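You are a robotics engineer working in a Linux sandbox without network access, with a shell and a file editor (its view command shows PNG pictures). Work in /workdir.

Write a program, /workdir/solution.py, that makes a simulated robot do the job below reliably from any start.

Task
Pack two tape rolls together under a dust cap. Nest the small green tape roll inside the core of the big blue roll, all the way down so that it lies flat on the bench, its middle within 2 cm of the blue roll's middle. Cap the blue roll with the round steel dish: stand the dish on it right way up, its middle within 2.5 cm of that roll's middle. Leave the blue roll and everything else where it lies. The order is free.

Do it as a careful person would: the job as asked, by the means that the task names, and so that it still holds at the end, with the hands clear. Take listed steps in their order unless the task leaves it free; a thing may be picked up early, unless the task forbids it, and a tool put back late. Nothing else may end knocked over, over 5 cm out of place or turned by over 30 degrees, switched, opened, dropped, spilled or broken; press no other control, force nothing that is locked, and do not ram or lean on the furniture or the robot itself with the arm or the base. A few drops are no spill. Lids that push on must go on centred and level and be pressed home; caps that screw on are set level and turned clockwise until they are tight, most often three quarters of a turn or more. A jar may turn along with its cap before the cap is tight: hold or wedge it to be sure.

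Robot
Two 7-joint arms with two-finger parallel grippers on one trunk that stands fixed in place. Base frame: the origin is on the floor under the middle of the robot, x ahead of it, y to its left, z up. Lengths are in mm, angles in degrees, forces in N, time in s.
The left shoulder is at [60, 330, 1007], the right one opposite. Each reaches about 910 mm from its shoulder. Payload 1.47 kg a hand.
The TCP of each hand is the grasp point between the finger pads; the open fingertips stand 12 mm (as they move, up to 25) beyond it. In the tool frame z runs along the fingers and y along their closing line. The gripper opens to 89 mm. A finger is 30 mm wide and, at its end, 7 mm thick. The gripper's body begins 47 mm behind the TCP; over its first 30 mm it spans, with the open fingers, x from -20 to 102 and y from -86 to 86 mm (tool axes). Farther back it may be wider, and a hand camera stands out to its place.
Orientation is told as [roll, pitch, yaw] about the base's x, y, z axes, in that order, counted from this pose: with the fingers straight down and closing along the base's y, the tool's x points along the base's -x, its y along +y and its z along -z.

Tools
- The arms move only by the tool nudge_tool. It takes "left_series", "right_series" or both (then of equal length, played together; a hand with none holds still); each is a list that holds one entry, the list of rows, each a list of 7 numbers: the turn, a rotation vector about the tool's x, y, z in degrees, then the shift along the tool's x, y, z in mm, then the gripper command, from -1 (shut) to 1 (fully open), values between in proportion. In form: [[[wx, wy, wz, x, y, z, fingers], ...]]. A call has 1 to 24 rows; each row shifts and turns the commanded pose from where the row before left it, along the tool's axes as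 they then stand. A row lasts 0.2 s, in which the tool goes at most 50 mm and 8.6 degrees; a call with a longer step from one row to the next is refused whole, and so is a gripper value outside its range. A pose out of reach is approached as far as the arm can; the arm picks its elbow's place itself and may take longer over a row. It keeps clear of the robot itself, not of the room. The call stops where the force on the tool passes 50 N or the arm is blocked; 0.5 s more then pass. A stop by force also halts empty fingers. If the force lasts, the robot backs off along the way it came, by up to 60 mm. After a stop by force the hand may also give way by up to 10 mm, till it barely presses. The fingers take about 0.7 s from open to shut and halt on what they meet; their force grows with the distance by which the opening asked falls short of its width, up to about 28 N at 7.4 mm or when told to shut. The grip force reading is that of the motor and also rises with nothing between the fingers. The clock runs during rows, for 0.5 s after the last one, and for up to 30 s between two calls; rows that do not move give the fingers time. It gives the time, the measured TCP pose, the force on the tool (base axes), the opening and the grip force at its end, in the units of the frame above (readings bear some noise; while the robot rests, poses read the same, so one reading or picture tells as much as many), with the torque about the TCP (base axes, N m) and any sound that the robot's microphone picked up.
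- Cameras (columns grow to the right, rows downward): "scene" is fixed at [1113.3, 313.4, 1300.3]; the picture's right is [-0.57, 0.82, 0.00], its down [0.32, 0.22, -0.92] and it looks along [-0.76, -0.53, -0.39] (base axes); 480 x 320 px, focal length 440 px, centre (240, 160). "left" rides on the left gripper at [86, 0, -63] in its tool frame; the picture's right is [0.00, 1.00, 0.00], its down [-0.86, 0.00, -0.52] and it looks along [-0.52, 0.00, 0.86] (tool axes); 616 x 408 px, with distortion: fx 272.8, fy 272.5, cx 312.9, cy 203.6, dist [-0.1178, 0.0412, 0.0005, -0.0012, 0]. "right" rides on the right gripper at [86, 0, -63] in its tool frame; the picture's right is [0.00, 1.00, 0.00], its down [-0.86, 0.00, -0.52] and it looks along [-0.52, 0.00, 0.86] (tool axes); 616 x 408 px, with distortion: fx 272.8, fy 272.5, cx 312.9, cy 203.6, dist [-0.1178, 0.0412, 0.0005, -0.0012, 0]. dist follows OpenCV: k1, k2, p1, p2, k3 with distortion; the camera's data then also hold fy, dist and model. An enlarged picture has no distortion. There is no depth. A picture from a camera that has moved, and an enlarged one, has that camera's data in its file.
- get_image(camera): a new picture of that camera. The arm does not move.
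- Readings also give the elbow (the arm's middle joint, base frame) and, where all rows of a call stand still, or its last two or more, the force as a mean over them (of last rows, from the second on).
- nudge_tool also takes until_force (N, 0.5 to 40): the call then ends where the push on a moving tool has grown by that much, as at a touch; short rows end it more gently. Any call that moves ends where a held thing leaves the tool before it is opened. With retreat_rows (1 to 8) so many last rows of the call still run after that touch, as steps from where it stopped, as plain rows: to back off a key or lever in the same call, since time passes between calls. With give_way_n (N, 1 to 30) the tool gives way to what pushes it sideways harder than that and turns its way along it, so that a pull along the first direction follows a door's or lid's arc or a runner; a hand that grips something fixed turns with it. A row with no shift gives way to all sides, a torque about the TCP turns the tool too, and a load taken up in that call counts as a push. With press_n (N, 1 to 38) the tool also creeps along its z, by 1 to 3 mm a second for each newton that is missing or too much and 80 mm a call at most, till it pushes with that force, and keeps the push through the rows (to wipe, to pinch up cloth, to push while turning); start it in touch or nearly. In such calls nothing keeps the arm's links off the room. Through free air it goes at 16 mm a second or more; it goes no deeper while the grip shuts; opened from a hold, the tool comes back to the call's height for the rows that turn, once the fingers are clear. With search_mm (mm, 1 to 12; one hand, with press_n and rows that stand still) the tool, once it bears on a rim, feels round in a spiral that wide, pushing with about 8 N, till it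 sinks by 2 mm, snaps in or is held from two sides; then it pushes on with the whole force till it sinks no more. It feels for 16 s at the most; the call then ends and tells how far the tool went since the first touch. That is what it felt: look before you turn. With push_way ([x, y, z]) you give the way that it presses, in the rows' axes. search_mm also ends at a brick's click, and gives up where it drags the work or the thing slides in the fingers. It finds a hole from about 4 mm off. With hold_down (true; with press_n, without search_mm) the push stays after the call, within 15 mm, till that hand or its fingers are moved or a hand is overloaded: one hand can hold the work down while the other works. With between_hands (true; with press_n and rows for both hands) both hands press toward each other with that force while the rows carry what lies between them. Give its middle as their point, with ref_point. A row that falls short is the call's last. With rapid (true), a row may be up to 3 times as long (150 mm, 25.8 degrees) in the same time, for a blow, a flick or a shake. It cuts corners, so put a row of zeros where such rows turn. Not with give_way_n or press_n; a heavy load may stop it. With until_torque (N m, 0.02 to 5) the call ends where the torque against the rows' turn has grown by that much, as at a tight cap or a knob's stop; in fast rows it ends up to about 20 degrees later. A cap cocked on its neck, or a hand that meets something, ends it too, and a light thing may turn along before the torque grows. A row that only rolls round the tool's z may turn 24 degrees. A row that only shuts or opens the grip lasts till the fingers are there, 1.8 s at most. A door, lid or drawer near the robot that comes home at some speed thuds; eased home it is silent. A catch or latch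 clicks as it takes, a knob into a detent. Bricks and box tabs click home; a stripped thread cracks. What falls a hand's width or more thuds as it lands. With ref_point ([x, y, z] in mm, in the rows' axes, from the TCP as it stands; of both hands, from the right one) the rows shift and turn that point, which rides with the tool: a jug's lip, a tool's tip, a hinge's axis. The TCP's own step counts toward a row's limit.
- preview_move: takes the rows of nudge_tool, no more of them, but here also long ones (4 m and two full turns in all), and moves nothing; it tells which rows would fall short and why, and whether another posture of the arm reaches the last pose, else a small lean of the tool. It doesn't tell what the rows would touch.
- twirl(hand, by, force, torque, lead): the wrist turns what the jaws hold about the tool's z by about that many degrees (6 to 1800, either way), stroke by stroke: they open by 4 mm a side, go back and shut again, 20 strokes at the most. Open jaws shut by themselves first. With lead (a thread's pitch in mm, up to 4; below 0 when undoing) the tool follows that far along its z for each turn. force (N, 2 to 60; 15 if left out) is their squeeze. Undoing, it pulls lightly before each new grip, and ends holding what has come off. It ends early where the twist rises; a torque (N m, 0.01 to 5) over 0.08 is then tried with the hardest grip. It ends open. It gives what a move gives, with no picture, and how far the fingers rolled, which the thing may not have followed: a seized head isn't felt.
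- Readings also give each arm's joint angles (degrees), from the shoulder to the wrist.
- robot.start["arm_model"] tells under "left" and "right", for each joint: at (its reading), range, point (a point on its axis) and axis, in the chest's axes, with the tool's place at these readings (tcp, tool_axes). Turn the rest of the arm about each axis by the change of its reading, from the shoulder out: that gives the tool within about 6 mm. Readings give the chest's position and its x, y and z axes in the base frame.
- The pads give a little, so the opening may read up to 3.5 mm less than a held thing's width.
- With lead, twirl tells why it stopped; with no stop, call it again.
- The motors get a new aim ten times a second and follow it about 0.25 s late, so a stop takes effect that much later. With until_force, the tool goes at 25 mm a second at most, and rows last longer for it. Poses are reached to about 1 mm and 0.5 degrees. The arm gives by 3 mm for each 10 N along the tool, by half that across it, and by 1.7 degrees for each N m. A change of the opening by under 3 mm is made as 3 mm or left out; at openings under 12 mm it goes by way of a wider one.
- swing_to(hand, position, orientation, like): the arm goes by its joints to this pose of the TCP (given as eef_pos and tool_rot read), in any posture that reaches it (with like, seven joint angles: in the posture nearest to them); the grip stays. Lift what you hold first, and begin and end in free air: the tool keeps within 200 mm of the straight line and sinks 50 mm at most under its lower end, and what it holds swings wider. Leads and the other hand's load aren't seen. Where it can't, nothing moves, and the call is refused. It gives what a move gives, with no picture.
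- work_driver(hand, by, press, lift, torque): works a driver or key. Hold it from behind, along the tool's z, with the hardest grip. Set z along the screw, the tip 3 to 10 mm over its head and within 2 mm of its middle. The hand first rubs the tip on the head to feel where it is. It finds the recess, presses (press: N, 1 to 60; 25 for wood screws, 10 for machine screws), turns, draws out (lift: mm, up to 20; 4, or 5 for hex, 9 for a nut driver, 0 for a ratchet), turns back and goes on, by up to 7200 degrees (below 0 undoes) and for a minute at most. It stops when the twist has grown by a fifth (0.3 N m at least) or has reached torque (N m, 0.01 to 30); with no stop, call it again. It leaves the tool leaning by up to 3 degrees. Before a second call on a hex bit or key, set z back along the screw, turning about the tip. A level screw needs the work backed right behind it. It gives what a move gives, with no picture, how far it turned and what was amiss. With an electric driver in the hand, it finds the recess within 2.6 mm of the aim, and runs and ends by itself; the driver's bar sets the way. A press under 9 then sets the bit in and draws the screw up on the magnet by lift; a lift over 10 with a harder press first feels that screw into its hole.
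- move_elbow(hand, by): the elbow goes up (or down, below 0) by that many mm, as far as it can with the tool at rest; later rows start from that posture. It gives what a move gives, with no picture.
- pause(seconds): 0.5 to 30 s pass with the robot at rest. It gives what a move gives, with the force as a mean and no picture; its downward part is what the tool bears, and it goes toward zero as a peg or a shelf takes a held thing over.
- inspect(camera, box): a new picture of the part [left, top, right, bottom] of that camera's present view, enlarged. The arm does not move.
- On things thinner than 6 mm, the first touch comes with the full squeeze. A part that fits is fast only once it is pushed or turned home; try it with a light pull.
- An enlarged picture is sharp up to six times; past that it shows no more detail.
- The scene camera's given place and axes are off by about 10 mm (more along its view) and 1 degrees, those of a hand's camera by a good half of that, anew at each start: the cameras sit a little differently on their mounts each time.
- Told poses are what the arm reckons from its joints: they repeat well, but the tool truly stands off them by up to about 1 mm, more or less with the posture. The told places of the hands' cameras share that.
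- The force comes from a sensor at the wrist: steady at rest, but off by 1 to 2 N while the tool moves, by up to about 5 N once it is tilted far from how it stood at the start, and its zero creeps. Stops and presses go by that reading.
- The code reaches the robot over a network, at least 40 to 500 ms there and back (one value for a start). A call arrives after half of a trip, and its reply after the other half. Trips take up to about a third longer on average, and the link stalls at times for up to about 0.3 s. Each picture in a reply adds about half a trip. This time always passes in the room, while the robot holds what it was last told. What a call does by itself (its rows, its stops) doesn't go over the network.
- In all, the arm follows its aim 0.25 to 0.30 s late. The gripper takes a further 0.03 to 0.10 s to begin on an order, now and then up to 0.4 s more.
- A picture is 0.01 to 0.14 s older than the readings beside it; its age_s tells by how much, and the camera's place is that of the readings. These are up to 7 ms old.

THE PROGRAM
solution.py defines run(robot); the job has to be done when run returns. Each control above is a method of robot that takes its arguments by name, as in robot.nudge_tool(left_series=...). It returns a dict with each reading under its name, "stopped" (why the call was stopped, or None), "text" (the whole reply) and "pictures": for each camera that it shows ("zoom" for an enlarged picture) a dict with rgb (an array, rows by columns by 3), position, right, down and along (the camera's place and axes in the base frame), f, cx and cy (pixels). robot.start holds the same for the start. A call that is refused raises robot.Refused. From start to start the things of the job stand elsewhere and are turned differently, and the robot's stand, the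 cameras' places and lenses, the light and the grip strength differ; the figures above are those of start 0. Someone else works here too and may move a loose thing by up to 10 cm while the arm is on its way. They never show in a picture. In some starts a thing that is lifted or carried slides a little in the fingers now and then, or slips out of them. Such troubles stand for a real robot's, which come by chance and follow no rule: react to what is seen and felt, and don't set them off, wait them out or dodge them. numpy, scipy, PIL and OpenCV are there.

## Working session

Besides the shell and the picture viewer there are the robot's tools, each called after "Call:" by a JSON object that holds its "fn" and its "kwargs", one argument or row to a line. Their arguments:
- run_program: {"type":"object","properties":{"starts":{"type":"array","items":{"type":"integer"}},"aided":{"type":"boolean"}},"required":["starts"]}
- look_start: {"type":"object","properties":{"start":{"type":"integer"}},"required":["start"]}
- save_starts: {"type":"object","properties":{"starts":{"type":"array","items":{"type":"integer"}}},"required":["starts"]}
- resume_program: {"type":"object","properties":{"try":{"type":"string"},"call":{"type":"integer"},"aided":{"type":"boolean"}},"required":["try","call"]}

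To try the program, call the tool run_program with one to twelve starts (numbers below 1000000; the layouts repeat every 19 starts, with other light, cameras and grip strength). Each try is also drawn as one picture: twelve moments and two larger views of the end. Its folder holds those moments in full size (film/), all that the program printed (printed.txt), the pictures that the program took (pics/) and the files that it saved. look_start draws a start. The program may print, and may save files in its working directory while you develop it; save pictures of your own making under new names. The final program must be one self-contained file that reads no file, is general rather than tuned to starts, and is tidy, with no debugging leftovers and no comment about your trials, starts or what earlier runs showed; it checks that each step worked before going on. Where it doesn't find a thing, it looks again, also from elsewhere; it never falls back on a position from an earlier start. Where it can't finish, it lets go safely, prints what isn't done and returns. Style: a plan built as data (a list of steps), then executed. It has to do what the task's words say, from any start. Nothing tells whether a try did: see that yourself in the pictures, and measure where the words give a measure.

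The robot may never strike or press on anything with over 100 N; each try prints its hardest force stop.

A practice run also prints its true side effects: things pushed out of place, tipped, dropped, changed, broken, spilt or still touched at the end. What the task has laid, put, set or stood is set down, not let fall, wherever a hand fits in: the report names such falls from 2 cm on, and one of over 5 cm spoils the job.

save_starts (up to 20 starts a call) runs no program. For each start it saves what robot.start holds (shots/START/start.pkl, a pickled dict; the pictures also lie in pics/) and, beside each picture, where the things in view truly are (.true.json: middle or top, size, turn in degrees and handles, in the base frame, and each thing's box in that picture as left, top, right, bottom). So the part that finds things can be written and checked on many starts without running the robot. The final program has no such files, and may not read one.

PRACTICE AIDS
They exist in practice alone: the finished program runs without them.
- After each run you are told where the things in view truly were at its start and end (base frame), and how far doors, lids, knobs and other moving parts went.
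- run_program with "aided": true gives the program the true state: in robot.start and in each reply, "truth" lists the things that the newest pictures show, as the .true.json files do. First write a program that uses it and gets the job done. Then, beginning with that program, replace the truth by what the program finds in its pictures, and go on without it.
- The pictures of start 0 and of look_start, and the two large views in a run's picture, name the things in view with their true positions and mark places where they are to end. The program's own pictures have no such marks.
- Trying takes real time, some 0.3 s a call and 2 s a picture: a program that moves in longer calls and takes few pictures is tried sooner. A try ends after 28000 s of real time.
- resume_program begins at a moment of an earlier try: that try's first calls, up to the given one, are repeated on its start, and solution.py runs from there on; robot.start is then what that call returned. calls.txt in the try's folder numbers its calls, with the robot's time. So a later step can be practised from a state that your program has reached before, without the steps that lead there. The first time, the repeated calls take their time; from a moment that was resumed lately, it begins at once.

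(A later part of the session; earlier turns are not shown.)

```bash
cd /workdir; ls -la . src dev runs | head -80; cat src/a_head.py
```

```text
.:
total 40
drwxr-xr-x  8 agent agent 4096 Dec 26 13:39 .
drwxr-xr-x 22 root  root  4096 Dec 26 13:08 ..
drwxr-xr-x  2 agent agent 4096 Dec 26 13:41 dev
drwxr-xr-x  2 agent agent 4096 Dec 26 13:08 pics
drwxr-xr-x  8 agent agent 4096 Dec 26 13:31 runs
drwxr-xr-x 22 agent agent 4096 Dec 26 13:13 shots
-rw-r--r--  1 agent agent 5629 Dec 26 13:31 solution.py
drwxr-xr-x  2 agent agent 4096 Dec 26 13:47 src
drwxr-xr-x  3 agent agent 4096 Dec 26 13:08 start0

dev:
total 56
drwxr-xr-x 2 agent agent 4096 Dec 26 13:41 .
drwxr-xr-x 8 agent agent 4096 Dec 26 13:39 ..
-rw-r--r-- 1 agent agent  780 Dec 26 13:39 data.py
-rw-r--r-- 1 agent agent  958 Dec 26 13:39 ev1.py
-rw-r--r-- 1 agent agent 1142 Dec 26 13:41 ev2.py
-rw-r--r-- 1 agent agent 1006 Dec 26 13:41 ev3.py
-rw-r--r-- 1 agent agent 2903 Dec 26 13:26 head.py
-rw-r--r-- 1 agent agent 1559 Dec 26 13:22 kin.py
-rw-r--r-- 1 agent agent 1664 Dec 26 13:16 lib0.py
-rw-r--r-- 1 agent agent 1897 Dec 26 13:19 meas.py
-rw-r--r-- 1 agent agent  471 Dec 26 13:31 show2.py
-rw-r--r-- 1 agent agent 5537 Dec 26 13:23 v1.py
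-rw-r--r-- 1 agent agent 1167 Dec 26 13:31 v2.py

runs:
total 32
drwxr-xr-x 8 agent agent 4096 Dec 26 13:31 .
drwxr-xr-x 8 agent agent 4096 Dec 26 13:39 ..
drwxr-xr-x 4 agent agent 4096 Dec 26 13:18 002_start0
drwxr-xr-x 4 agent agent 4096 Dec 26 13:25 003_start0
drwxr-xr-x 4 agent agent 4096 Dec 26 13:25 003_start1
drwxr-xr-x 4 agent agent 4096 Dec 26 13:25 003_start4
drwxr-xr-x 4 agent agent 4096 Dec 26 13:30 004_start6
drwxr-xr-x 4 agent agent 4096 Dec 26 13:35 005_start13

src:
total 48
drwxr-xr-x 2 agent agent  4096 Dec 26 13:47 .
drwxr-xr-x 8 agent agent  4096 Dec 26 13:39 ..
-rw-r--r-- 1 agent agent  3313 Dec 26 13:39 a_head.py
-rw-r--r-- 1 agent agent 11594 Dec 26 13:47 b_vision.py
-rw-r--r-- 1 agent agent  9119 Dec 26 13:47 c_rig.py
-rw-r--r-- 1 agent agent 11049 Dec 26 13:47 d_world.py
"""Nest the green tape roll in the blue one and cap the blue roll with the steel dish.

The program looks at the bench, writes a plan (a list of steps) for what is still
to do and executes it. Each step checks its own result; when one fails, the hand
lets go safely and a new plan is made from a fresh look.
Lengths are in mm, angles in degrees, forces in N.
"""
import itertools
import math
from dataclasses import dataclass, field

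import cv2
import numpy as np
from scipy.ndimage import map_coordinates, maximum_filter
from scipy.optimize import least_squares
from scipy.spatial.transform import Rotation

UP = np.array([0.0, 0.0, 1.0])
TOOL_DOWN = np.diag([-1.0, 1.0, -1.0])
HANDS = ("left", "right")


@dataclass(frozen=True)
class Kind:
    """The shape and colour of a round thing; core is the radius where its colour ends inside."""
    name: str
    colour: str
    radius: float
    height: float
    core: float = 0.0


GREEN = Kind("green roll", "green", 31.0, 19.0, 20.4)
BLUE = Kind("blue roll", "blue", 56.0, 25.0, 41.1)
DISH = Kind("dish", "steel", 75.0, 41.5)

FULL_OPENING = 88.8
FINGER_HALF_WIDTH = 15.0
FINGER_THICKNESS = 7.0


# ---------------------------------------------------------------- geometry

def norm(vector):
    return float(np.linalg.norm(vector))


def unit(vector):
    return np.asarray(vector, float) / norm(vector)


def turn(axis, degrees):
    return Rotation.from_euler(axis, degrees, degrees=True).as_matrix()


def upright_to(axis):
    """The smallest rotation that takes the vertical to the given axis."""
    return Rotation.align_vectors([axis], [UP])[0].as_matrix()


def circle(count):
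    angles = np.linspace(0.0, 2.0 * math.pi, count, endpoint=False)
    return np.column_stack([np.cos(angles), np.sin(angles)])


DIRECTIONS = circle(72)


def tip_reach(opening):
    """How far the fingertips stand beyond the TCP; they swing forward on their links as they close."""
    link, open_offset = 55.0, 35.5
    offset = open_offset - (FULL_OPENING - opening) / 2.0
    return 12.0 + math.sqrt(link ** 2 - offset ** 2) - math.sqrt(link ** 2 - open_offset ** 2)


@dataclass
class Pose:
    position: np.ndarray
    axes: np.ndarray

    def to_base(self, points):
        return np.asarray(points) @ self.axes.T + self.position

    def from_base(self, points):
        return (np.asarray(points) - self.position) @ self.axes

    def shifted(self, shift):
        return Pose(self.position + shift, self.axes)


@dataclass
class Thing:
    """A round thing somewhere: the middle of its top face and its axis."""
    kind: Kind
    top: np.ndarray
    axis: np.ndarray = field(default_factory=UP.copy)
    support: float = 0.0

    @property
    def foot(self):
        return self.top - self.kind.height * self.axis

    @property
    def middle(self):
        return self.top - self.kind.height / 2.0 * self.axis

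    @property
    def tilt(self):
        return math.degrees(math.acos(min(1.0, self.axis[2])))

    def ring(self, radius, depth=0.0):
        first = unit(np.cross(self.axis, (0.0, 1.0, 0.0) if abs(self.axis[1]) < 0.9 else (1.0, 0.0, 0.0)))
        return self.top - depth * self.axis + radius * DIRECTIONS @ np.array([first, np.cross(self.axis, first)])

    def offset_from(self, other):
        return norm((self.middle - other.middle)[:2])
```

```bash
cd /workdir; cat src/b_vision.py
```

```text
# ---------------------------------------------------------------- vision

BENCH_HUE = np.array([0.29, -0.35])


class View:
    """One picture, its camera, and the colour edges in it.

    Image points are kept as ideal pixels: undistorted and counted from the picture's centre.
    """

    def __init__(self, picture, camera_shift=0.0):
        self.position = np.asarray(picture["position"], float) + camera_shift
        self.axes = np.array([picture["right"], picture["down"], picture["along"]], float).T
        self.focal = float(picture["f"])
        self.matrix = np.array([[self.focal, 0.0, picture["cx"] - 0.5],
                                [0.0, picture.get("fy", self.focal), picture["cy"] - 0.5],
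                                [0.0, 0.0, 1.0]])
        self.distortion = np.asarray(picture.get("dist", np.zeros(5)), float)
        rgb = self._balanced(cv2.GaussianBlur(picture["rgb"].astype(np.float32), (0, 0), 0.8))
        red, green, blue = rgb.transpose(2, 0, 1)
        total = red + green + blue + 30.0
        self.brightness = total / 3.0 - 10.0
        self.warmth = (red - blue) / total
        self.warm = (self.warmth > 0.05) & (red > green)
        self.scores = {
            "green": (green - np.maximum(red, blue)) / total - 0.03,
            "blue": (blue - np.maximum(red, green)) / total - 0.04,
            "steel": 0.085 - np.abs(self.warmth - 0.025),
        }
        logs = np.log(rgb + 4.0)
        self.wood = np.abs(logs[..., [0, 2]] - logs[..., [1]] - BENCH_HUE).max(axis=2) < 0.17
        self._edges = {}

    @staticmethod
    def _balanced(rgb):
        """Takes out the colour cast, going by the wood of the bench."""
        logs = np.log(rgb[::4, ::4].reshape(-1, 3) + 4.0)
        hue = logs[:, [0, 2]] - logs[:, [1]]
        wood = (np.abs(hue - BENCH_HUE).max(axis=1) < 0.2) & (logs[:, 1] > math.log(45.0))
        if wood.sum() < 300:
            return rgb
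        red, blue = np.exp(BENCH_HUE - np.median(hue[wood], axis=0))
        return rgb * np.array([red, 1.0, blue], np.float32)

    def project(self, points):
        local = (points - self.position) @ self.axes
        return self.focal * local[..., :2] / np.maximum(local[..., 2:], 1.0)

    def to_pixels(self, ideal):
        x, y = ideal[..., 0] / self.focal, ideal[..., 1] / self.focal
        k1, k2, p1, p2, k3 = self.distortion
        r2 = x * x + y * y
        radial = 1.0 + r2 * (k1 + r2 * (k2 + r2 * k3))
        bent = np.stack([x * radial + 2.0 * p1 * x * y + p2 * (r2 + 2.0 * x * x),
                         y * radial + 2.0 * p2 * x * y + p1 * (r2 + 2.0 * y * y)], axis=-1)
        return bent * np.diag(self.matrix)[:2] + self.matrix[:2, 2]

    def to_ideal(self, pixels):
        if not len(pixels):
            return np.zeros((0, 2))
        points = np.asarray(pixels, float).reshape(-1, 1, 2)
        return self.focal * cv2.undistortPoints(points, self.matrix, self.distortion)[:, 0]

    def rays(self, ideal):
        return np.column_stack([ideal / self.focal, np.ones(len(ideal))]) @ self.axes.T

    def on_plane(self, ideal, height):
        rays = self.rays(ideal)
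        return self.position + rays * ((height - self.position[2]) / np.minimum(rays[:, 2:], -1e-3))

    @staticmethod
    def sample(image, pixels, outside=0.0):
        return map_coordinates(image.astype(np.float32), [pixels[..., 1], pixels[..., 0]], order=1, cval=outside)

    def edges(self, colour):
        """Points and outward normals where that colour borders on wood or cardboard."""
        if colour not in self._edges:
            score = self.scores[colour]
            down, across = np.gradient(cv2.GaussianBlur(score, (0, 0), 0.8))
            steepness = np.hypot(across, down)
            rise_down, rise_across = np.gradient(steepness)
            crest = rise_across * across + rise_down * down
            crossings = []
            for step, first, second in (((1, 0), crest[:, :-1], crest[:, 1:]), ((0, 1), crest[:-1], crest[1:])):
                rows, columns = np.nonzero((first * second < 0.0) & (steepness[:len(first), :first.shape[1]] > 0.008))
                share = first[rows, columns] / (first[rows, columns] - second[rows, columns])
                crossings.append(np.column_stack([columns, rows]) + share[:, None] * step)
            pixels = np.vstack(crossings)
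            normals = -np.column_stack([self.sample(across, pixels), self.sample(down, pixels)])
            normals /= np.linalg.norm(normals, axis=1, keepdims=True) + 1e-9
            inside, outside = (self.sample(score, pixels + reach * normals) for reach in (-2.5, 2.5))
            keep = ((inside > 0.02) & (outside < 0.0) & (inside - outside > 0.04)
                    & (self.sample(self.warm, pixels + 2.5 * normals) > 0.5))
            points = self.to_ideal(pixels[keep])
            self._edges[colour] = points, self.to_ideal(pixels[keep] + normals[keep]) - points
        return self._edges[colour]


def outside_of(outline, points):
    """Signed distance of points from a convex outline, and the index of the direction it is taken in."""
    gaps = points @ DIRECTIONS.T - (outline @ DIRECTIONS.T).max(axis=0)
    return gaps.max(axis=1), gaps.argmax(axis=1)


def edge_gaps(view, thing, points):
    """Signed distance of points from the thing's coloured region, with the side of it that they are nearest to.

    Sides 0 to 71 go round the outline, sides 72 to 143 round the core.
    """
    kind = thing.kind
    outline = thing.ring(kind.radius)
    if not kind.core:
        return outside_of(view.project(outline), points)
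    gap, side = outside_of(view.project(np.vstack([outline, thing.ring(kind.radius, kind.height)])), points)
    facing = (view.position - thing.top) @ thing.axis > 0.0
    core_gap, core_side = outside_of(view.project(thing.ring(kind.core, 0.0 if facing else kind.height)), points)
    at_core = -core_gap > gap
    return np.where(at_core, -core_gap, gap), np.where(at_core, core_side + len(DIRECTIONS), side)


def matching_edges(view, thing, gate, agreement=0.75):
    """The edge points within the gate (pixels) of the thing's contours that face the right way."""
    points, normals = view.edges(thing.kind.colour)
    gaps, sides = edge_gaps(view, thing, points)
    expected = np.vstack([DIRECTIONS, -DIRECTIONS])[sides]
    near = (np.abs(gaps) < gate) & ((expected * normals).sum(axis=1) > agreement * np.linalg.norm(normals, axis=1))
    return points[near], sides[near]


SLIDE, LEVEL, FREE = 2, 4, 6


def fit_thing(view, seed, freedom=LEVEL):
    """Moves the seed until its contours lie on the picture's edges.

    SLIDE keeps its height and tilt, LEVEL only its tilt, FREE neither.
    The result's support is the share of its contours that the picture bears out.
    """
    kind, frame = seed.kind, upright_to(seed.axis)
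    per_mm = view.focal / norm(seed.top - view.position)

    def unpack(values):
        """The thing, and by how many pixels blur has spread its colour (only a roll's two contours tell)."""
        values = np.pad(values, (0, FREE - freedom))
        axis = frame @ unit([*values[4:] / kind.radius, 1.0])
        return Thing(kind, seed.top + values[:3], axis), 1.5 * math.tanh(values[3]) * bool(kind.core)

    def misfit(values, points):
        thing, spread = unpack(values)
        return np.append(edge_gaps(view, thing, points)[0] - spread, values[3:4])

    values = np.zeros(freedom)
    for gate in (9.0 * per_mm, 4.0 * per_mm, 2.0 * per_mm):
        points = matching_edges(view, unpack(values)[0], max(gate, 2.0))[0]
        if len(points) < 12:
            return unpack(values)[0]
        values = least_squares(misfit, values, args=(points[::len(points) // 250 + 1],), loss="cauchy",
                               f_scale=max(gate / 3.0, 0.7), max_nfev=20, xtol=1e-3, ftol=1e-4).x
    thing, spread = unpack(values)
    if kind.core and thing.axis[2] < 0.0:
        thing = Thing(kind, thing.foot, -thing.axis)
    sides = matching_edges(view, thing, max(0.8 * per_mm, 0.8) + abs(spread), agreement=0.98)[1]
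    thing.support = len(np.unique(sides // 2)) / (len(DIRECTIONS) / (1.0 if kind.core else 2.0))
    return thing


def tilted_seeds(thing, tilts):
    """The thing tipped about its middle by each of the tilts, in six directions."""
    frame = upright_to(thing.axis)
    axes = [frame @ turn("z", heading) @ turn("x", tilt) @ UP for tilt in tilts for heading in range(0, 360, 60)]
    return [Thing(thing.kind, thing.middle + thing.kind.height / 2.0 * axis, axis) for axis in axes]


def level_seeds(view, kind, top_height, count=3, cell=3.0):
    """Likely places of a level thing whose top is at that height: its edges vote for its middle."""
    points, normals = view.edges(kind.colour)
    along = normals @ [[0.0, 1.0], [-1.0, 0.0]]
    spots = view.on_plane(points, top_height)[:, :2]
    outward = (view.on_plane(points + along, top_height)[:, :2] - spots) @ [[0.0, 1.0], [-1.0, 0.0]]
    outward *= np.sign(((view.on_plane(points + normals, top_height)[:, :2] - spots) * outward).sum(axis=1))[:, None]
    length = np.linalg.norm(outward, axis=1)
    outward /= length[:, None] + 1e-9
    votes = np.vstack([spots - kind.radius * outward] + [spots + kind.core * outward] * bool(kind.core))
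    weights = np.resize(np.minimum(length, 4.0), len(votes))
    limits = (np.arange(150.0, 1000.0, cell), np.arange(-1000.0, 1000.0, cell))
    tally = cv2.GaussianBlur(np.histogram2d(*votes.T, bins=limits, weights=weights)[0], (0, 0), 0.05 * kind.radius / cell + 0.7)
    peaks = np.argwhere((tally == maximum_filter(tally, 9)) & (tally > 0.3 * tally.max()))
    peaks = sorted(peaks, key=lambda peak: -tally[tuple(peak)])[:count]
    return [Thing(kind, np.array([limits[0][i] + cell / 2.0, limits[1][j] + cell / 2.0, top_height])) for i, j in peaks]


def fingertip_contour(opening):
    """Point pairs along the fingertips' contours as the hand's camera sees them (tool frame), dark side first."""
    half, tip = FINGER_HALF_WIDTH, tip_reach(opening)
    pad, back = opening / 2.0, opening / 2.0 + FINGER_THICKNESS
    strokes = (((half, back, tip - 15.0), (half, back, tip - 1.0), (0.0, 1.0, 0.0), 10),
               ((half, back - 0.7, tip), (half, pad + 2.5, tip), (0.0, 0.0, 1.0), 8),
               ((half - 3.0, pad, tip), (3.0 - half, pad, tip), (0.0, -1.0, 0.0), 12),
               ((-half, pad, tip - 3.0), (-half, pad, tip - 22.0), (0.0, -1.0, 0.0), 8))
    points = np.vstack([np.linspace(first, last, count) for first, last, _, count in strokes])
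    outward = np.vstack([np.tile(way, (count, 1)) for _, _, way, count in strokes])
    pairs = np.stack([points - 0.7 * outward, points + 0.7 * outward])
    return np.concatenate([pairs, pairs * (1.0, -1.0, 1.0)], axis=1)


def camera_mount_error(shots):
    """How far a hand's camera sits off its told place (tool frame), from where its fingertips show.

    Each shot is a view, the tool's pose and the opening.
    """
    best = np.zeros(3)
    for span, step in ((13.5, 1.5), (1.5, 0.25)):
        offsets = best + np.array(list(itertools.product(np.arange(-span, span + step / 2.0, step), repeat=3)))
        contrast = np.zeros(len(offsets))
        for view, tool, opening in shots:
            contour = fingertip_contour(opening)[:, None] - offsets[None, :, None]
            darkness = 1.0 / (1.0 + (view.brightness / 70.0) ** 2)
            inner, outer = view.sample(darkness, view.to_pixels(view.project(tool.to_base(contour))))
            contrast += np.sqrt(np.maximum(inner - outer, 0.0) + 0.02).sum(axis=1)
        best = offsets[contrast.argmax()]
    return best
```

```bash
cd /workdir; cat src/c_rig.py; cat src/d_world.py
```

```text
# ---------------------------------------------------------------- arms

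class StepFailed(Exception):
    """A step did not have the result that it should."""


class Arm:
    """An arm's kinematics, to tell ahead of a move what it reaches and in which posture."""

    def __init__(self, start, hand):
        model = start["arm_model"][hand]
        chest = Pose(np.array(start["chest position"]), np.array(start["chest axes"]).T)
        self.side = 1.0 if hand == "left" else -1.0
        self.reference = np.array(model["at"])
        self.limits = np.array(model["range"])
        self.pivots = chest.to_base(model["point"])
        self.axes = np.array([unit(chest.axes @ axis) for axis in model["axis"]])
        self.tool = Pose(chest.to_base(model["tcp"]), chest.axes @ np.array(model["tool_axes"]).T)
        self.shoulder = self.pivots[0]

    def _forward(self, joints):
        turns = Rotation.from_rotvec(self.axes * np.radians(joints - self.reference)[:, None]).as_matrix()
        link, pivots, axes = Pose(np.zeros(3), np.eye(3)), [], []
        for pivot, axis, joint_turn in zip(self.pivots, self.axes, turns):
            pivots.append(link.to_base(pivot))
            axes.append(link.axes @ axis)
            link = Pose(link.to_base(pivot - joint_turn @ pivot), link.axes @ joint_turn)
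        return Pose(link.to_base(self.tool.position), link.axes @ self.tool.axes), np.array(pivots), np.array(axes)

    def bearing(self, point):
        return math.degrees(math.atan2(point[1] - self.shoulder[1], point[0] - self.shoulder[0]))

    def posture(self, pose):
        """Elbow-up joint angles for the pose and a cost for how awkward they are; None if out of easy reach."""
        inward = -self.side * self.bearing(pose.position)
        wrist_turn = self.side * math.degrees(math.atan2(-pose.axes[0, 1], pose.axes[1, 1]))
        joints = np.array([inward, 20.0, 0.0, 90.0, 0.0, 70.0, (inward + wrist_turn) % 360.0 - 180.0])
        used, lever = [0, 1, 3, 4, 5, 6], 200.0
        for _ in range(25):
            reached, pivots, axes = self._forward(joints)
            error = np.append(pose.position - reached.position,
                              lever * Rotation.from_matrix(pose.axes @ reached.axes.T).as_rotvec())
            if norm(error) < 0.5:
                break
            jacobian = np.hstack([np.cross(axes, reached.position - pivots), lever * axes]).T[:, used]
            change = np.linalg.solve(jacobian.T @ jacobian + 25.0 * np.eye(6), jacobian.T @ error)
            joints[used] += np.clip(np.degrees(change), -20.0, 20.0)
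        else:
            return None
        stretch = norm(pivots[5] - self.shoulder)
        margin = np.minimum(joints - self.limits[:, 0], self.limits[:, 1] - joints).min()
        if not 210.0 < stretch < 636.0 or margin < 10.0:
            return None
        return joints, max(stretch - 610.0, 0.0) / 8.0 + max(300.0 - stretch, 0.0) / 15.0

    def within_reach(self, pose):
        """The pose, drawn back toward the shoulder as far as needed."""
        back = unit((self.shoulder - pose.position) * (1.0, 1.0, 0.0))
        for distance in [*range(0, 400, 20), -40, -80]:
            if self.posture(pose.shifted(distance * back)):
                return pose.shifted(distance * back)
        raise StepFailed("no posture reaches the place")


def rows_between(start, goal, fingers, shares):
    """Rows for nudge_tool that lead straight from start to goal; shares tell how far along each one ends."""
    whole_turn = Rotation.from_matrix(start.axes.T @ goal.axes).as_rotvec()
    rows = []
    for before, after in zip([0.0, *shares], shares):
        axes = start.axes @ Rotation.from_rotvec(whole_turn * before).as_matrix()
        shift = axes.T @ (goal.position - start.position) * (after - before)
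        rows.append([*np.degrees(whole_turn * (after - before)).tolist(), *shift.tolist(), fingers])
    return rows


def pose_gap(first, second):
    """Distance and angle between two poses."""
    return (norm(first.position - second.position),
            math.degrees(Rotation.from_matrix(first.axes.T @ second.axes).magnitude()))


class Rig:
    """The robot's controls, in terms of poses."""

    MAX_ROWS = 24

    def __init__(self, robot):
        self.robot = robot
        self.state = robot.start
        self.arms = {hand: Arm(robot.start, hand) for hand in HANDS}
        self.asked_opening = {hand: self.opening(hand) for hand in HANDS}
        self.mount_error = {hand: np.zeros(3) for hand in HANDS}
        self.calibration_shots = {hand: [] for hand in HANDS}

    def tool(self, hand):
        axes = Rotation.from_euler("xyz", self.state[f"{hand}_tool_rot"], degrees=True).as_matrix() @ TOOL_DOWN
        return Pose(np.array(self.state[f"{hand}_eef_pos"], float), axes)

    def opening(self, hand):
        return self.state[f"{hand}_opening"]

    def _call(self, control, **arguments):
        try:
            return getattr(self.robot, control)(**arguments)
        except self.robot.Refused as refusal:
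            raise StepFailed(f"{control} was refused: {refusal}") from refusal

    def _finger_command(self, hand):
        return float(np.clip(2.0 * self.asked_opening[hand] / FULL_OPENING - 1.0, -1.0, 1.0))

    def _play(self, hand, rows, **options):
        for first in range(0, len(rows), self.MAX_ROWS):
            self.state = self._call("nudge_tool", **{f"{hand}_series": [rows[first:first + self.MAX_ROWS]]}, **options)
            if self.state["stopped"]:
                break
        return self.state["stopped"]

    def move(self, hand, goal, speed=220.0, opening=None):
        """A straight move with a soft start and end."""
        if opening is not None:
            self.asked_opening[hand] = opening
        for _ in range(2):
            distance, angle = pose_gap(self.tool(hand), goal)
            count = max(math.ceil(1.5 * max(distance / (0.2 * speed), angle / 8.0)), 2)
            time = np.linspace(0.0, 1.0, count + 1)[1:]
            stopped = self._play(hand, rows_between(self.tool(hand), goal, self._finger_command(hand),
                                                    time * time * (3.0 - 2.0 * time)))
            if stopped:
                raise StepFailed(f"the move was stopped: {stopped}")
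            distance, angle = pose_gap(self.tool(hand), goal)
            if distance < 2.5 and angle < 1.5:
                return
        if distance > 8.0 or angle > 4.0:
            raise StepFailed(f"the {hand} hand fell short by {distance:.0f} mm and {angle:.0f} degrees")

    def feel(self, hand, shift, force=3.5):
        """Shifts the hand slowly until it meets something; tells whether it did."""
        count = math.ceil(norm(shift) / 4.0)
        tool = self.tool(hand)
        rows = rows_between(tool, tool.shifted(shift), self._finger_command(hand), np.linspace(0.0, 1.0, count + 1)[1:])
        return bool(self._play(hand, rows, until_force=force))

    def set_fingers(self, hand, opening):
        self.asked_opening[hand] = opening
        self._play(hand, [[0.0] * 6 + [self._finger_command(hand)]] * 2)

    def swing(self, hand, goal):
        """A long move through free air that ends in the elbow-up posture."""
        goal = self.arms[hand].within_reach(goal)
        joints = self.arms[hand].posture(goal)[0]
        if np.abs(joints - self.state[f"{hand}_joint angles"]).max() < 3.0:
            return
        orientation = Rotation.from_matrix(goal.axes @ TOOL_DOWN).as_euler("xyz", degrees=True)
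        try:
            self.state = self._call("swing_to", hand=hand, position=goal.position.tolist(),
                                    orientation=orientation.tolist(), like=joints.tolist())
        except StepFailed:
            self.move(hand, goal)
        if self.state["stopped"] or pose_gap(self.tool(hand), goal)[0] > 15.0:
            raise StepFailed(f"the {hand} hand did not get through: {self.state['stopped']}")

    def can_follow(self, hand, poses):
        """Asks the robot whether the hand gets through these poses, in straight moves."""
        rows = [row for start, goal in zip([self.tool(hand), *poses], poses)
                for row in rows_between(start, goal, self._finger_command(hand), [1.0 / 3.0, 2.0 / 3.0, 1.0])]
        return "would fall short" not in self._call("preview_move", **{f"{hand}_series": [rows]})["text"]

    def pause(self):
        self.state = self._call("pause", seconds=0.5)

    def view_of(self, hand, picture, calibrate=False):
        """The view of a hand's picture; the first few with free fingertips also calibrate its camera."""
        tool, shots = self.tool(hand), self.calibration_shots[hand]
        if calibrate and len(shots) < 3:
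            shots.append((View(picture), tool, self.opening(hand)))
            self.mount_error[hand] = camera_mount_error(shots)
        return View(picture, tool.axes @ self.mount_error[hand])

    def look(self, camera, calibrate=False):
        picture = self._call("get_image", camera=camera)["pictures"][camera]
        return self.view_of(camera, picture, calibrate) if camera in HANDS else View(picture)


# ---------------------------------------------------------------- what is known of the bench

class World:
    """The bench's height and the latest sighting of each thing."""

    def __init__(self):
        self.bench = None
        self.bench_touched = False
        self.things = {}
        self.overviews = []

    @property
    def blue_top(self):
        return self.bench + BLUE.height

    def take_overview(self, views, kinds):
        """Looks for the things in views from afar and returns those that it did not find."""
        self.overviews += views
        if self.bench is None:
            self._find_bench(views)
        if self.bench is None:
            return list(kinds)
        missing = []
        for kind in kinds:
            found = [(thing, view) for view in views if (thing := self.find(view, kind, close=False))]
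            if found:
                self.things[kind] = max(found, key=lambda pair: pair[0].support
                                        - norm(pair[0].top - pair[1].position) / 1500.0)[0]
            else:
                missing.append(kind)
        return missing

    def _find_bench(self, views):
        """A roll's size in a picture tells its distance, and so the height of the bench under it."""
        for kind in (BLUE, GREEN):
            for view in views:
                heights = view.position[2] - np.geomspace(200.0, 600.0, 8)
                fits = [fit_thing(view, seed) for height in heights for seed in level_seeds(view, kind, height, 1)]
                best = max(fits, key=lambda thing: thing.support, default=None)
                if best and best.support > 0.8:
                    self.bench = best.foot[2]
                    return

    def find(self, view, kind, close=True):
        """The thing as it lies in this view, or None. Only close views tell how it is tilted."""
        floors = (self.bench,) if kind is BLUE else (self.bench, self.blue_top)
        seeds = [self.things[kind]] if kind in self.things else []
        seeds += [seed for floor in floors for seed in level_seeds(view, kind, floor + kind.height, 2)]
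        freedom = FREE if close and kind is not BLUE else LEVEL
        best = self._best_fit(view, seeds, freedom)
        if freedom == FREE and (best is None or best.support < 0.7):
            best = self._best_fit(view, [best] * bool(best) + [tilted for seed in seeds[:2] + seeds[-2:-1]
                                                               for tilted in tilted_seeds(seed, (18.0, 40.0))], FREE)
        if best is None or best.support < (0.45 if kind.core else 0.5):
            return None
        return self._seated(view, best, floors)

    def _best_fit(self, view, seeds, freedom):
        best = None
        for seed in seeds:
            thing = fit_thing(view, seed, freedom)
            if -20.0 < thing.foot[2] - self.bench < 60.0 and (best is None or thing.support > best.support):
                best = thing
                if best.support > 0.85:
                    break
        return best

    def _seated(self, view, thing, floors):
        """Sets a level thing on the surface that it lies on, moving it along the line of sight."""
        floor = min(floors, key=lambda height: abs(height - thing.foot[2]))
        sight = thing.top - view.position
        if thing.tilt > 5.0 or abs(floor - thing.foot[2]) > 4.0 + 0.035 * norm(sight):
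            return thing
        top = thing.top + sight * (floor + thing.kind.height - thing.top[2]) / sight[2]
        return Thing(thing.kind, top, support=thing.support)

    def find_blue_under(self, view):
        """The blue roll where little more than its side may show, from under the dish; or None."""
        known = self.things[BLUE]
        seeds = [known] + level_seeds(view, BLUE, known.top[2])
        seeds += [Thing(BLUE, seed.top + BLUE.height * UP) for seed in level_seeds(view, BLUE, known.foot[2])]
        best = max((fit_thing(view, seed, SLIDE) for seed in seeds), key=lambda thing: thing.support)
        return best if best.support > 0.12 else None

    def set_bench(self, height):
        for thing in self.things.values():
            thing.top = thing.top + (height - self.bench) * UP
        self.bench = height

    def lies_flat(self, thing, floor):
        return thing.tilt < 7.0 and abs(thing.foot[2] - floor) < 7.0

    def nested(self):
        green, blue = self.things.get(GREEN), self.things.get(BLUE)
        return bool(green and blue) and self.lies_flat(green, self.bench) and green.offset_from(blue) < 15.0

    def capped(self):
        dish, blue = self.things.get(DISH), self.things.get(BLUE)
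        return bool(dish and blue) and self.lies_flat(dish, self.blue_top) and dish.offset_from(blue) < 15.0

    def cluttered(self, spots, views, own=None):
        """The share of these spots on the bench that no view shows as bare wood (or as the roll that is meant)."""
        points = np.column_stack([spots[:, :2], np.full(len(spots), self.bench)])
        bare = np.zeros(len(points), bool)
        for view in views:
            ideal = view.project(points)
            free = view.wood | (view.scores[own.colour] > -0.02) if own and own.core else view.wood
            bare |= (view.sample(free, view.to_pixels(ideal)) > 0.5) & (np.abs(ideal).max(axis=1) < 1.5 * view.focal)
        return 1.0 - bare.mean()

    def clearance(self, points, ignore):
        """How far the points keep from the bench and from the things, but for the one to ignore."""
        least = points[:, 2].min() - self.bench
        for kind, thing in self.things.items():
            if kind is not ignore:
                local = Pose(thing.foot, upright_to(thing.axis)).from_base(points)
                least = min(least, np.maximum(np.hypot(local[:, 0], local[:, 1]) - kind.radius,
                                              local[:, 2] - kind.height).min())
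        return least


# ---------------------------------------------------------------- grips

# The fingers do not fit into the blue core beside the green roll, so they take
# that roll by its upper edge only and lower it until they stand on the blue roll.
GREEN_GRIP_DEPTH = 9.0
# The dish is pinched by its wall, the fingers leaning as the wall does; so it hangs level.
DISH_WALL_LEAN = 20.0
DISH_GRIP_RADIUS = 61.5
DISH_GRIP_HEIGHT = 13.0

APPROACH_OPENING = {GREEN: 80.0, DISH: 28.0}
RELEASE_OPENING = {GREEN: 72.0, DISH: 24.0}
HELD_OPENING = {GREEN: (56.0, 66.0), DISH: (1.5, 14.0)}
CARRY_HEIGHT = {GREEN: 37.0, DISH: 44.0}


def frame_of(thing):
    return Pose(thing.foot, upright_to(thing.axis))


def tool_on(frame, grip):
    return Pose(frame.to_base(grip.position), frame.axes @ grip.axes)


def spun(grip, heading):
    """The same grip, taken from another side of the round thing."""
    return tool_on(Pose(np.zeros(3), turn("z", heading)), grip)


def grips_for(kind):
    """The ways to hold a thing, each as (cost, the tool's pose in the thing's frame), best first."""
    if kind is GREEN:
        grips = []
        for pitch in (0.0, -5.0, 5.0, -10.0, 10.0, -15.0, 15.0):
            axes = turn("y", pitch) @ TOOL_DOWN
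            tips = GREEN.height - GREEN_GRIP_DEPTH + FINGER_HALF_WIDTH * math.sin(math.radians(abs(pitch)))
            grips.append((abs(pitch) / 2.0, Pose(tips * UP - tip_reach(2.0 * GREEN.radius) * axes[:, 2], axes)))
        return grips
    grips = []
    for side in (1.0, -1.0):
        axes = turn("x", -side * DISH_WALL_LEAN) @ TOOL_DOWN
        tips = np.array([0.0, side * DISH_GRIP_RADIUS, DISH_GRIP_HEIGHT])
        grips.append((0.0, Pose(tips - tip_reach(6.0) * axes[:, 2], axes)))
    return grips


def fingertips(opening):
    """Points on the ends of both fingers (tool frame)."""
    return np.array([(x, side * (opening / 2.0 + y), tip_reach(opening)) for side in (1.0, -1.0)
                     for y in (0.0, FINGER_THICKNESS) for x in (-FINGER_HALF_WIDTH, 0.0, FINGER_HALF_WIDTH)])


def hand_body(opening):
    """Points on the parts of the hand behind its fingertips that could meet something first (tool frame)."""
    knuckles = [(x, side * (opening / 2.0 + y), tip_reach(opening) - back) for side in (1.0, -1.0)
                for y, back in ((12.0, 17.0), (28.0, 42.0)) for x in (-FINGER_HALF_WIDTH, FINGER_HALF_WIDTH)]
    housing = [(x, side * y, -47.0) for side in (1.0, -1.0)
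               for x, y in ((-20.0, opening / 2.0 + 42.0), (20.0, opening / 2.0 + 42.0), (60.0, 25.0), (102.0, 25.0))]
    return np.array(knuckles + housing)


@dataclass
class Grasp:
    """A way to bring a thing somewhere: the grip in its frame, and the same grip as it is to stand at the goal."""
    cost: float
    pick: Pose
    place: Pose


def choose_grasp(arm, world, thing, goal, views=(), barred=()):
    """The cheapest grasp with which that arm takes the thing and sets its foot down at the goal; or None."""
    kind, opening = thing.kind, APPROACH_OPENING[thing.kind]

    def rated(frame, grip, rise):
        tool = tool_on(frame, grip)
        if world.clearance(tool.to_base(hand_body(opening)), kind) < 6.0:
            return None
        postures = []
        for height in (rise, 0.0):
            postures.append(arm.posture(tool.shifted(height * UP)))
            if postures[-1] is None:
                return None
        wrist = postures[-1][0][6]
        away_from_robot = max(-tool.axes[0, 2] * -1.0 * (kind is DISH) * -1.0, 0.0)
        return max(cost for _, cost in postures) + abs(wrist + 120.0) / 90.0 + 30.0 * away_from_robot, wrist

    best = None
    for grip_cost, grip in grips_for(kind):
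        if best and best.cost <= grip_cost:
            break
        picks, places = [], []
        for heading in range(0, 360, 15):
            turned = spun(grip, heading)
            tool = tool_on(frame_of(thing), turned)
            tips = tool.to_base(fingertips(opening))
            room = world.clearance(tips, kind)
            if room > 1.5 and all(pose_gap(tool, other)[0] > 25.0 or pose_gap(tool, other)[1] > 25.0 for other in barred):
                if rating := rated(frame_of(thing), turned, CARRY_HEIGHT[kind]):
                    around = tool.to_base(np.vstack([fingertips(opening + 2.0), fingertips(min(opening + 14.0, FULL_OPENING))]))
                    outside = np.hypot(*(around - thing.middle)[:, :2].T) > (kind.core and kind.radius or 70.0)
                    clutter = world.cluttered(around[outside], views, kind) if views and outside.any() else 0.0
                    picks.append((rating[0] + 8.0 * clutter, rating[1], turned))
            if rating := rated(Pose(goal, np.eye(3)), turned, world.bench + CARRY_HEIGHT[kind] - goal[2]):
                places.append((*rating, turned))
        for (pick_cost, pick_wrist, pick), (place_cost, place_wrist, place) in itertools.product(picks, places):
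            cost = grip_cost + pick_cost + place_cost + abs(pick_wrist - place_wrist) / 60.0
            if abs(pick_wrist - place_wrist) < 100.0 and (best is None or cost < best.cost):
                best = Grasp(cost, pick, place)
    return best
```

```bash
cd /workdir; cat dev/head.py dev/v2.py dev/data.py dev/ev1.py dev/ev3.py; cat /tmp/grid.py; ls shots/0 shots/0/pics; cat shots/0/pics/*scene*.true.json | head -60
```

```text
_f=open('out.txt','w')
def print(*a): _f.write(' '.join(map(str,a))+'\n'); _f.flush()
Z=np.array([0,0,1.])
def tip(o): return 12+math.sqrt(55**2-(35.465-(88.8-o)/2)**2)-42.04
class B:
    def __init__(s,robot):
        s.r=robot; s.last=robot.start; s.grip={'left':1.,'right':1.}; s.log=[]; s.kin={h:Kin(robot.start,h) for h in ('left','right')}
        s.truth={}; s.take(robot.start)
    def take(s,rep):
        for t in rep.get('truth',[]):
            if t['name'] in('parts dish','masking tape'): s.truth[t['name'][0]]=t
        s.tapes=[t for t in rep.get('truth',[]) if t['name']=='insulating tape']
    def pose(s,h): return np.array(s.last[h+'_eef_pos']),rot(s.last[h+'_tool_rot'])
    def rows(s,h,p,R,g,step=40,ast=8):
        p0,Ra=s.pose(h); p=np.array(p,float)
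        rv=Rot.from_matrix(Ra.T@R).as_rotvec()
        n=max(1,math.ceil(np.linalg.norm(p-p0)/step),math.ceil(np.degrees(np.linalg.norm(rv))/ast))
        return [[*map(float,np.degrees(rv)/n),*map(float,(Ra@Rot.from_rotvec(rv*i/n).as_matrix()).T@(p-p0)/n),g] for i in range(n)]
    def call(s,h,rows,tag='',**k):
        s.last=s.r.nudge_tool(**{h+'_series':[rows]},**k); s.note(h,tag); return s.last
    def note(s,h,tag):
        l=s.last; s.take(l)
        print(tag,'t',l['t'],h[0],l[h+'_eef_pos'],l[h+'_tool_rot'],'F',l[h+'_contact_force'],'M',l[h+'_moment'],'o',l[h+'_opening'],l[h+'_gripper_force'],'J',[round(x) for x in l[h+'_joint angles']],'STOP '+l['stopped'][:150] if l['stopped'] else '', [x for x in l['text'].split('\n') if not x.startswith(('t:','left_','right_','chest','left joints','right joints'))] or '')
        print('      ',[(t['name'][0],t['centre'],t['tilt']) for t in l.get('truth',[]) if t['name'] in('parts dish','masking tape','insulating tape')])
    def move(s,h,p,R,tag='',step=40,ast=8,**k):
        rows=s.rows(h,p,R,s.grip[h],step,ast)
        while rows:
            s.call(h,rows[:24],tag,**k); rows=rows[24:]
            if s.last['stopped']: break
        return s.last
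    def fingers(s,h,mm,tag='',n=1):
        s.grip[h]=float(np.clip(mm/88.8*2-1,-1,1)); return s.call(h,[[0,0,0,0,0,0,s.grip[h]]]*n,tag)
    def swing(s,h,p,R,tag='swing'):
        q,d=s.kin[h].ik(np.array(p,float),R)
        s.last=s.r.swing_to(hand=h,position=[float(x) for x in p],orientation=[float(x) for x in Rot.from_matrix(R@R0).as_euler('xyz',degrees=True)],like=[float(x) for x in q]); s.note(h,tag+str(q.round()))
    def ok(s,h,p,R):
        q,d=s.kin[h].ik(np.array(p,float),R); k=s.kin[h]
        return q is not None and d<636 and np.all(q>k.range[:,0]+10) and np.all(q<k.range[:,1]-10)
    def pic(s,h,name):
        r=s.r.get_image(camera=h); s.take(r); s.log.append((name,r,s.last)); pickle.dump(s.log,open('log.pkl','wb'))
    def park(s,h):
        sd=s.kin[h].side; s.swing(h,[380,sd*480,1120],att(sd*55),'park')
def azim(k,p): return math.degrees(math.atan2(p[1]-k.pt[0][1],p[0]-k.pt[0][0]))
def run(robot):
    b=B(robot); bench=860; h='left'
    def dpose(h,c,z,fl=0,r=70):
        k=b.kin[h]; a=10; u=-np.array([math.cos(math.radians(a)),math.sin(math.radians(a)),0])
        R=att(a+k.side*90,0,-k.side*fl); return np.array([c[0],c[1],bench+z])+u*r-R[:,2]*24.4,R
    D=np.array(b.truth['p']['centre'])
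    p,R=dpose(h,D,120); b.swing(h,p+[-40,0,0],R); b.fingers(h,26); b.move(h,*dpose(h,D,55),'near');robot.pause(seconds=2); b.pic(h,'d')
    for fl,z in ((16,14),(20,14),(24,14),(28,14),(20,4),(20,20),(22,10)):
        D=np.array(b.truth['p']['centre']); print('====',fl,z,b.truth['p'])
        r=lambda z:67+(z-28)*math.tan(math.radians(fl))
        b.move(h,*dpose(h,D,55,fl,r(55)),'near')
        b.move(h,*dpose(h,D,z,fl,r(z)),'down',step=5,until_force=4)
        b.fingers(h,0,'grip',2)
        b.move(h,*dpose(h,D,z+50,fl,r(z)),'lift',step=15)
        b.move(h,*dpose(h,D+[0,-80,0],z+50,fl,r(z)),'carry',step=25); b.pic(h,f'd{fl}_{z}')
        b.move(h,*dpose(h,D,z+50,fl,r(z)),'carry',step=25)
        b.move(h,*dpose(h,D,z-5,fl,r(z)),'lower',step=4,until_force=5)
        b.fingers(h,26,'release'); b.move(h,*dpose(h,D,55,fl,r(55)),'up',step=15)
import pickle, json, glob, sys, time, numpy as np
exec(open('/workdir/src/a_head.py').read()+open('/workdir/src/b_vision.py').read())
def toolpose(r,h): return Pose(np.array(r[h+'_eef_pos']),Rotation.from_euler('xyz',r[h+'_tool_rot'],degrees=True).as_matrix()@TOOL_DOWN)
def start_truth(i):
    th=[]
    for c in ['scene','left','right']: th+=json.load(open(f'/workdir/shots/{i}/pics/000_{c}.true.json'))['things']
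    return pick(th)
def pick(th):
    out={}
    for t in th:
        if t['name']=='parts dish': out[DISH]=np.array(t['centre'])
        if t['name']=='masking tape': out[BLUE]=np.array(t['centre'])
    tp=[t for t in th if t['name']=='insulating tape']
    if tp: out[GREEN]=np.array(max(tp,key=lambda t:(t['yaw']!=-90,t['centre'][1]))['centre'])
    return out
exec(open('/workdir/dev/data.py').read())
ids=sorted(int(p.split('/')[-1]) for p in glob.glob('/workdir/shots/*'))
np.set_printoptions(suppress=True,precision=1,linewidth=200)
for i in ids[:20]:
    s=pickle.load(open(f'/workdir/shots/{i}/start.pkl','rb')); T=start_truth(i)
    for c in ('left','right'):
        t0=time.time(); tp=toolpose(s,c); d=camera_mount_error([(View(s['pictures'][c]),tp,s[c+'_opening'])])
        v=View(s['pictures'][c],tp.axes@d); o=f'{i:2d}{c[0]} d={d} '
        for k in (GREEN,BLUE,DISH):
            fs=sorted([fit_thing(v,x) for x in level_seeds(v,k,860+k.height)],key=lambda t:-t.support)
            good=[f for f in fs if norm((f.middle-T[k])[:2])<30]; bad=[f for f in fs if norm((f.middle-T[k])[:2])>=30]
            o+='| '+(f'{good[0].support:.2f} {(good[0].middle-T[k]).round().astype(int)}' if good else '-')+(f' x{bad[0].support:.2f} ' if bad and bad[0].support>.25 else ' ')
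        print(o)
print(time.time()-t0)
exec(open('/workdir/dev/data.py').read())
np.set_printoptions(suppress=True,precision=1,linewidth=200)
for run in sys.argv[1:]:
    log=pickle.load(open(run+'/log.pkl','rb')); cal={}
    for name,r,last in log:
        h=list(r['pictures'])[0]; tp=toolpose(last,h)
        if h not in cal: cal[h]=camera_mount_error([(View(r['pictures'][h]),tp,last[h+'_opening'])]); print(run,h,cal[h])
        v=View(r['pictures'][h],tp.axes@cal[h]); o=f'{name:9s}'
        for t in r['truth']:
            k={'parts dish':DISH,'masking tape':BLUE,'insulating tape':GREEN}.get(t['name'])
            if k is None: continue
            c=np.array(t['centre']); 
            if norm((c-tp.position)[:2])>110: continue
            f=fit_thing(v,Thing(k,c+UP*k.height/2+[3,2,1]),may_tilt=True); g=fit_thing(v,Thing(k,c+UP*k.height/2+[3,2,1]))
            if f.support>.2: o+=f"| {k.colour[0]} {f.support:.2f} {(f.middle-c)} tilt {f.tilt:.0f}/{t['tilt']} lvl {g.support:.2f} {(g.middle-c)}"
        print(o.replace('  ',' '))
import sys
from PIL import Image
out=sys.argv[1]; cols=int(sys.argv[2]); fs=sys.argv[3:]
ims=[Image.open(f).convert('RGB') for f in fs]
w=max(i.width for i in ims); h=max(i.height for i in ims)
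im=Image.new('RGB',(w*cols,h*((len(ims)+cols-1)//cols)))
for k,i in enumerate(ims): im.paste(i,((k%cols)*w,(k//cols)*h))
im.save(out)
shots/0:
pics
start.pkl

shots/0/pics:
000_left.json
000_left.png
000_left.true.json
000_right.json
000_right.png
000_right.true.json
000_scene.json
000_scene.png
000_scene.true.json
{"time_s": 0.0, "things": [{"name": "insulating tape", "centre": [522.0, -286.0, 869.0], "size": [62.0, 62.0, 19.0], "yaw": 16.0, "tilt": 0, "foot_top_z": [860.0, 879.0], "box": [151, 183, 181, 205]}, {"name": "bench front", "top": [620.0, 175.0, 860.0], "size": [1800.0, 230.0], "yaw": -90.0}, {"name": "parts dish", "centre": [630.0, 59.0, 881.0], "size": [150.0, 146.0, 42.0], "yaw": -1.0, "tilt": 0, "foot_top_z": [860.0, 902.0], "box": [234, 236, 336, 311]}, {"name": "masking tape", "centre": [661.0, -270.0, 872.0], "size": [112.0, 112.0, 25.0], "yaw": -90.0, "tilt": 0, "foot_top_z": [860.0, 885.0], "box": [88, 203, 152, 247]}, {"name": "insulating tape", "centre": [660.0, -398.0, 869.0], "size": [62.0, 62.0, 19.0], "yaw": -90.0, "tilt": 0, "foot_top_z": [860.0, 879.0], "box": [60, 194, 94, 218]}]}
```

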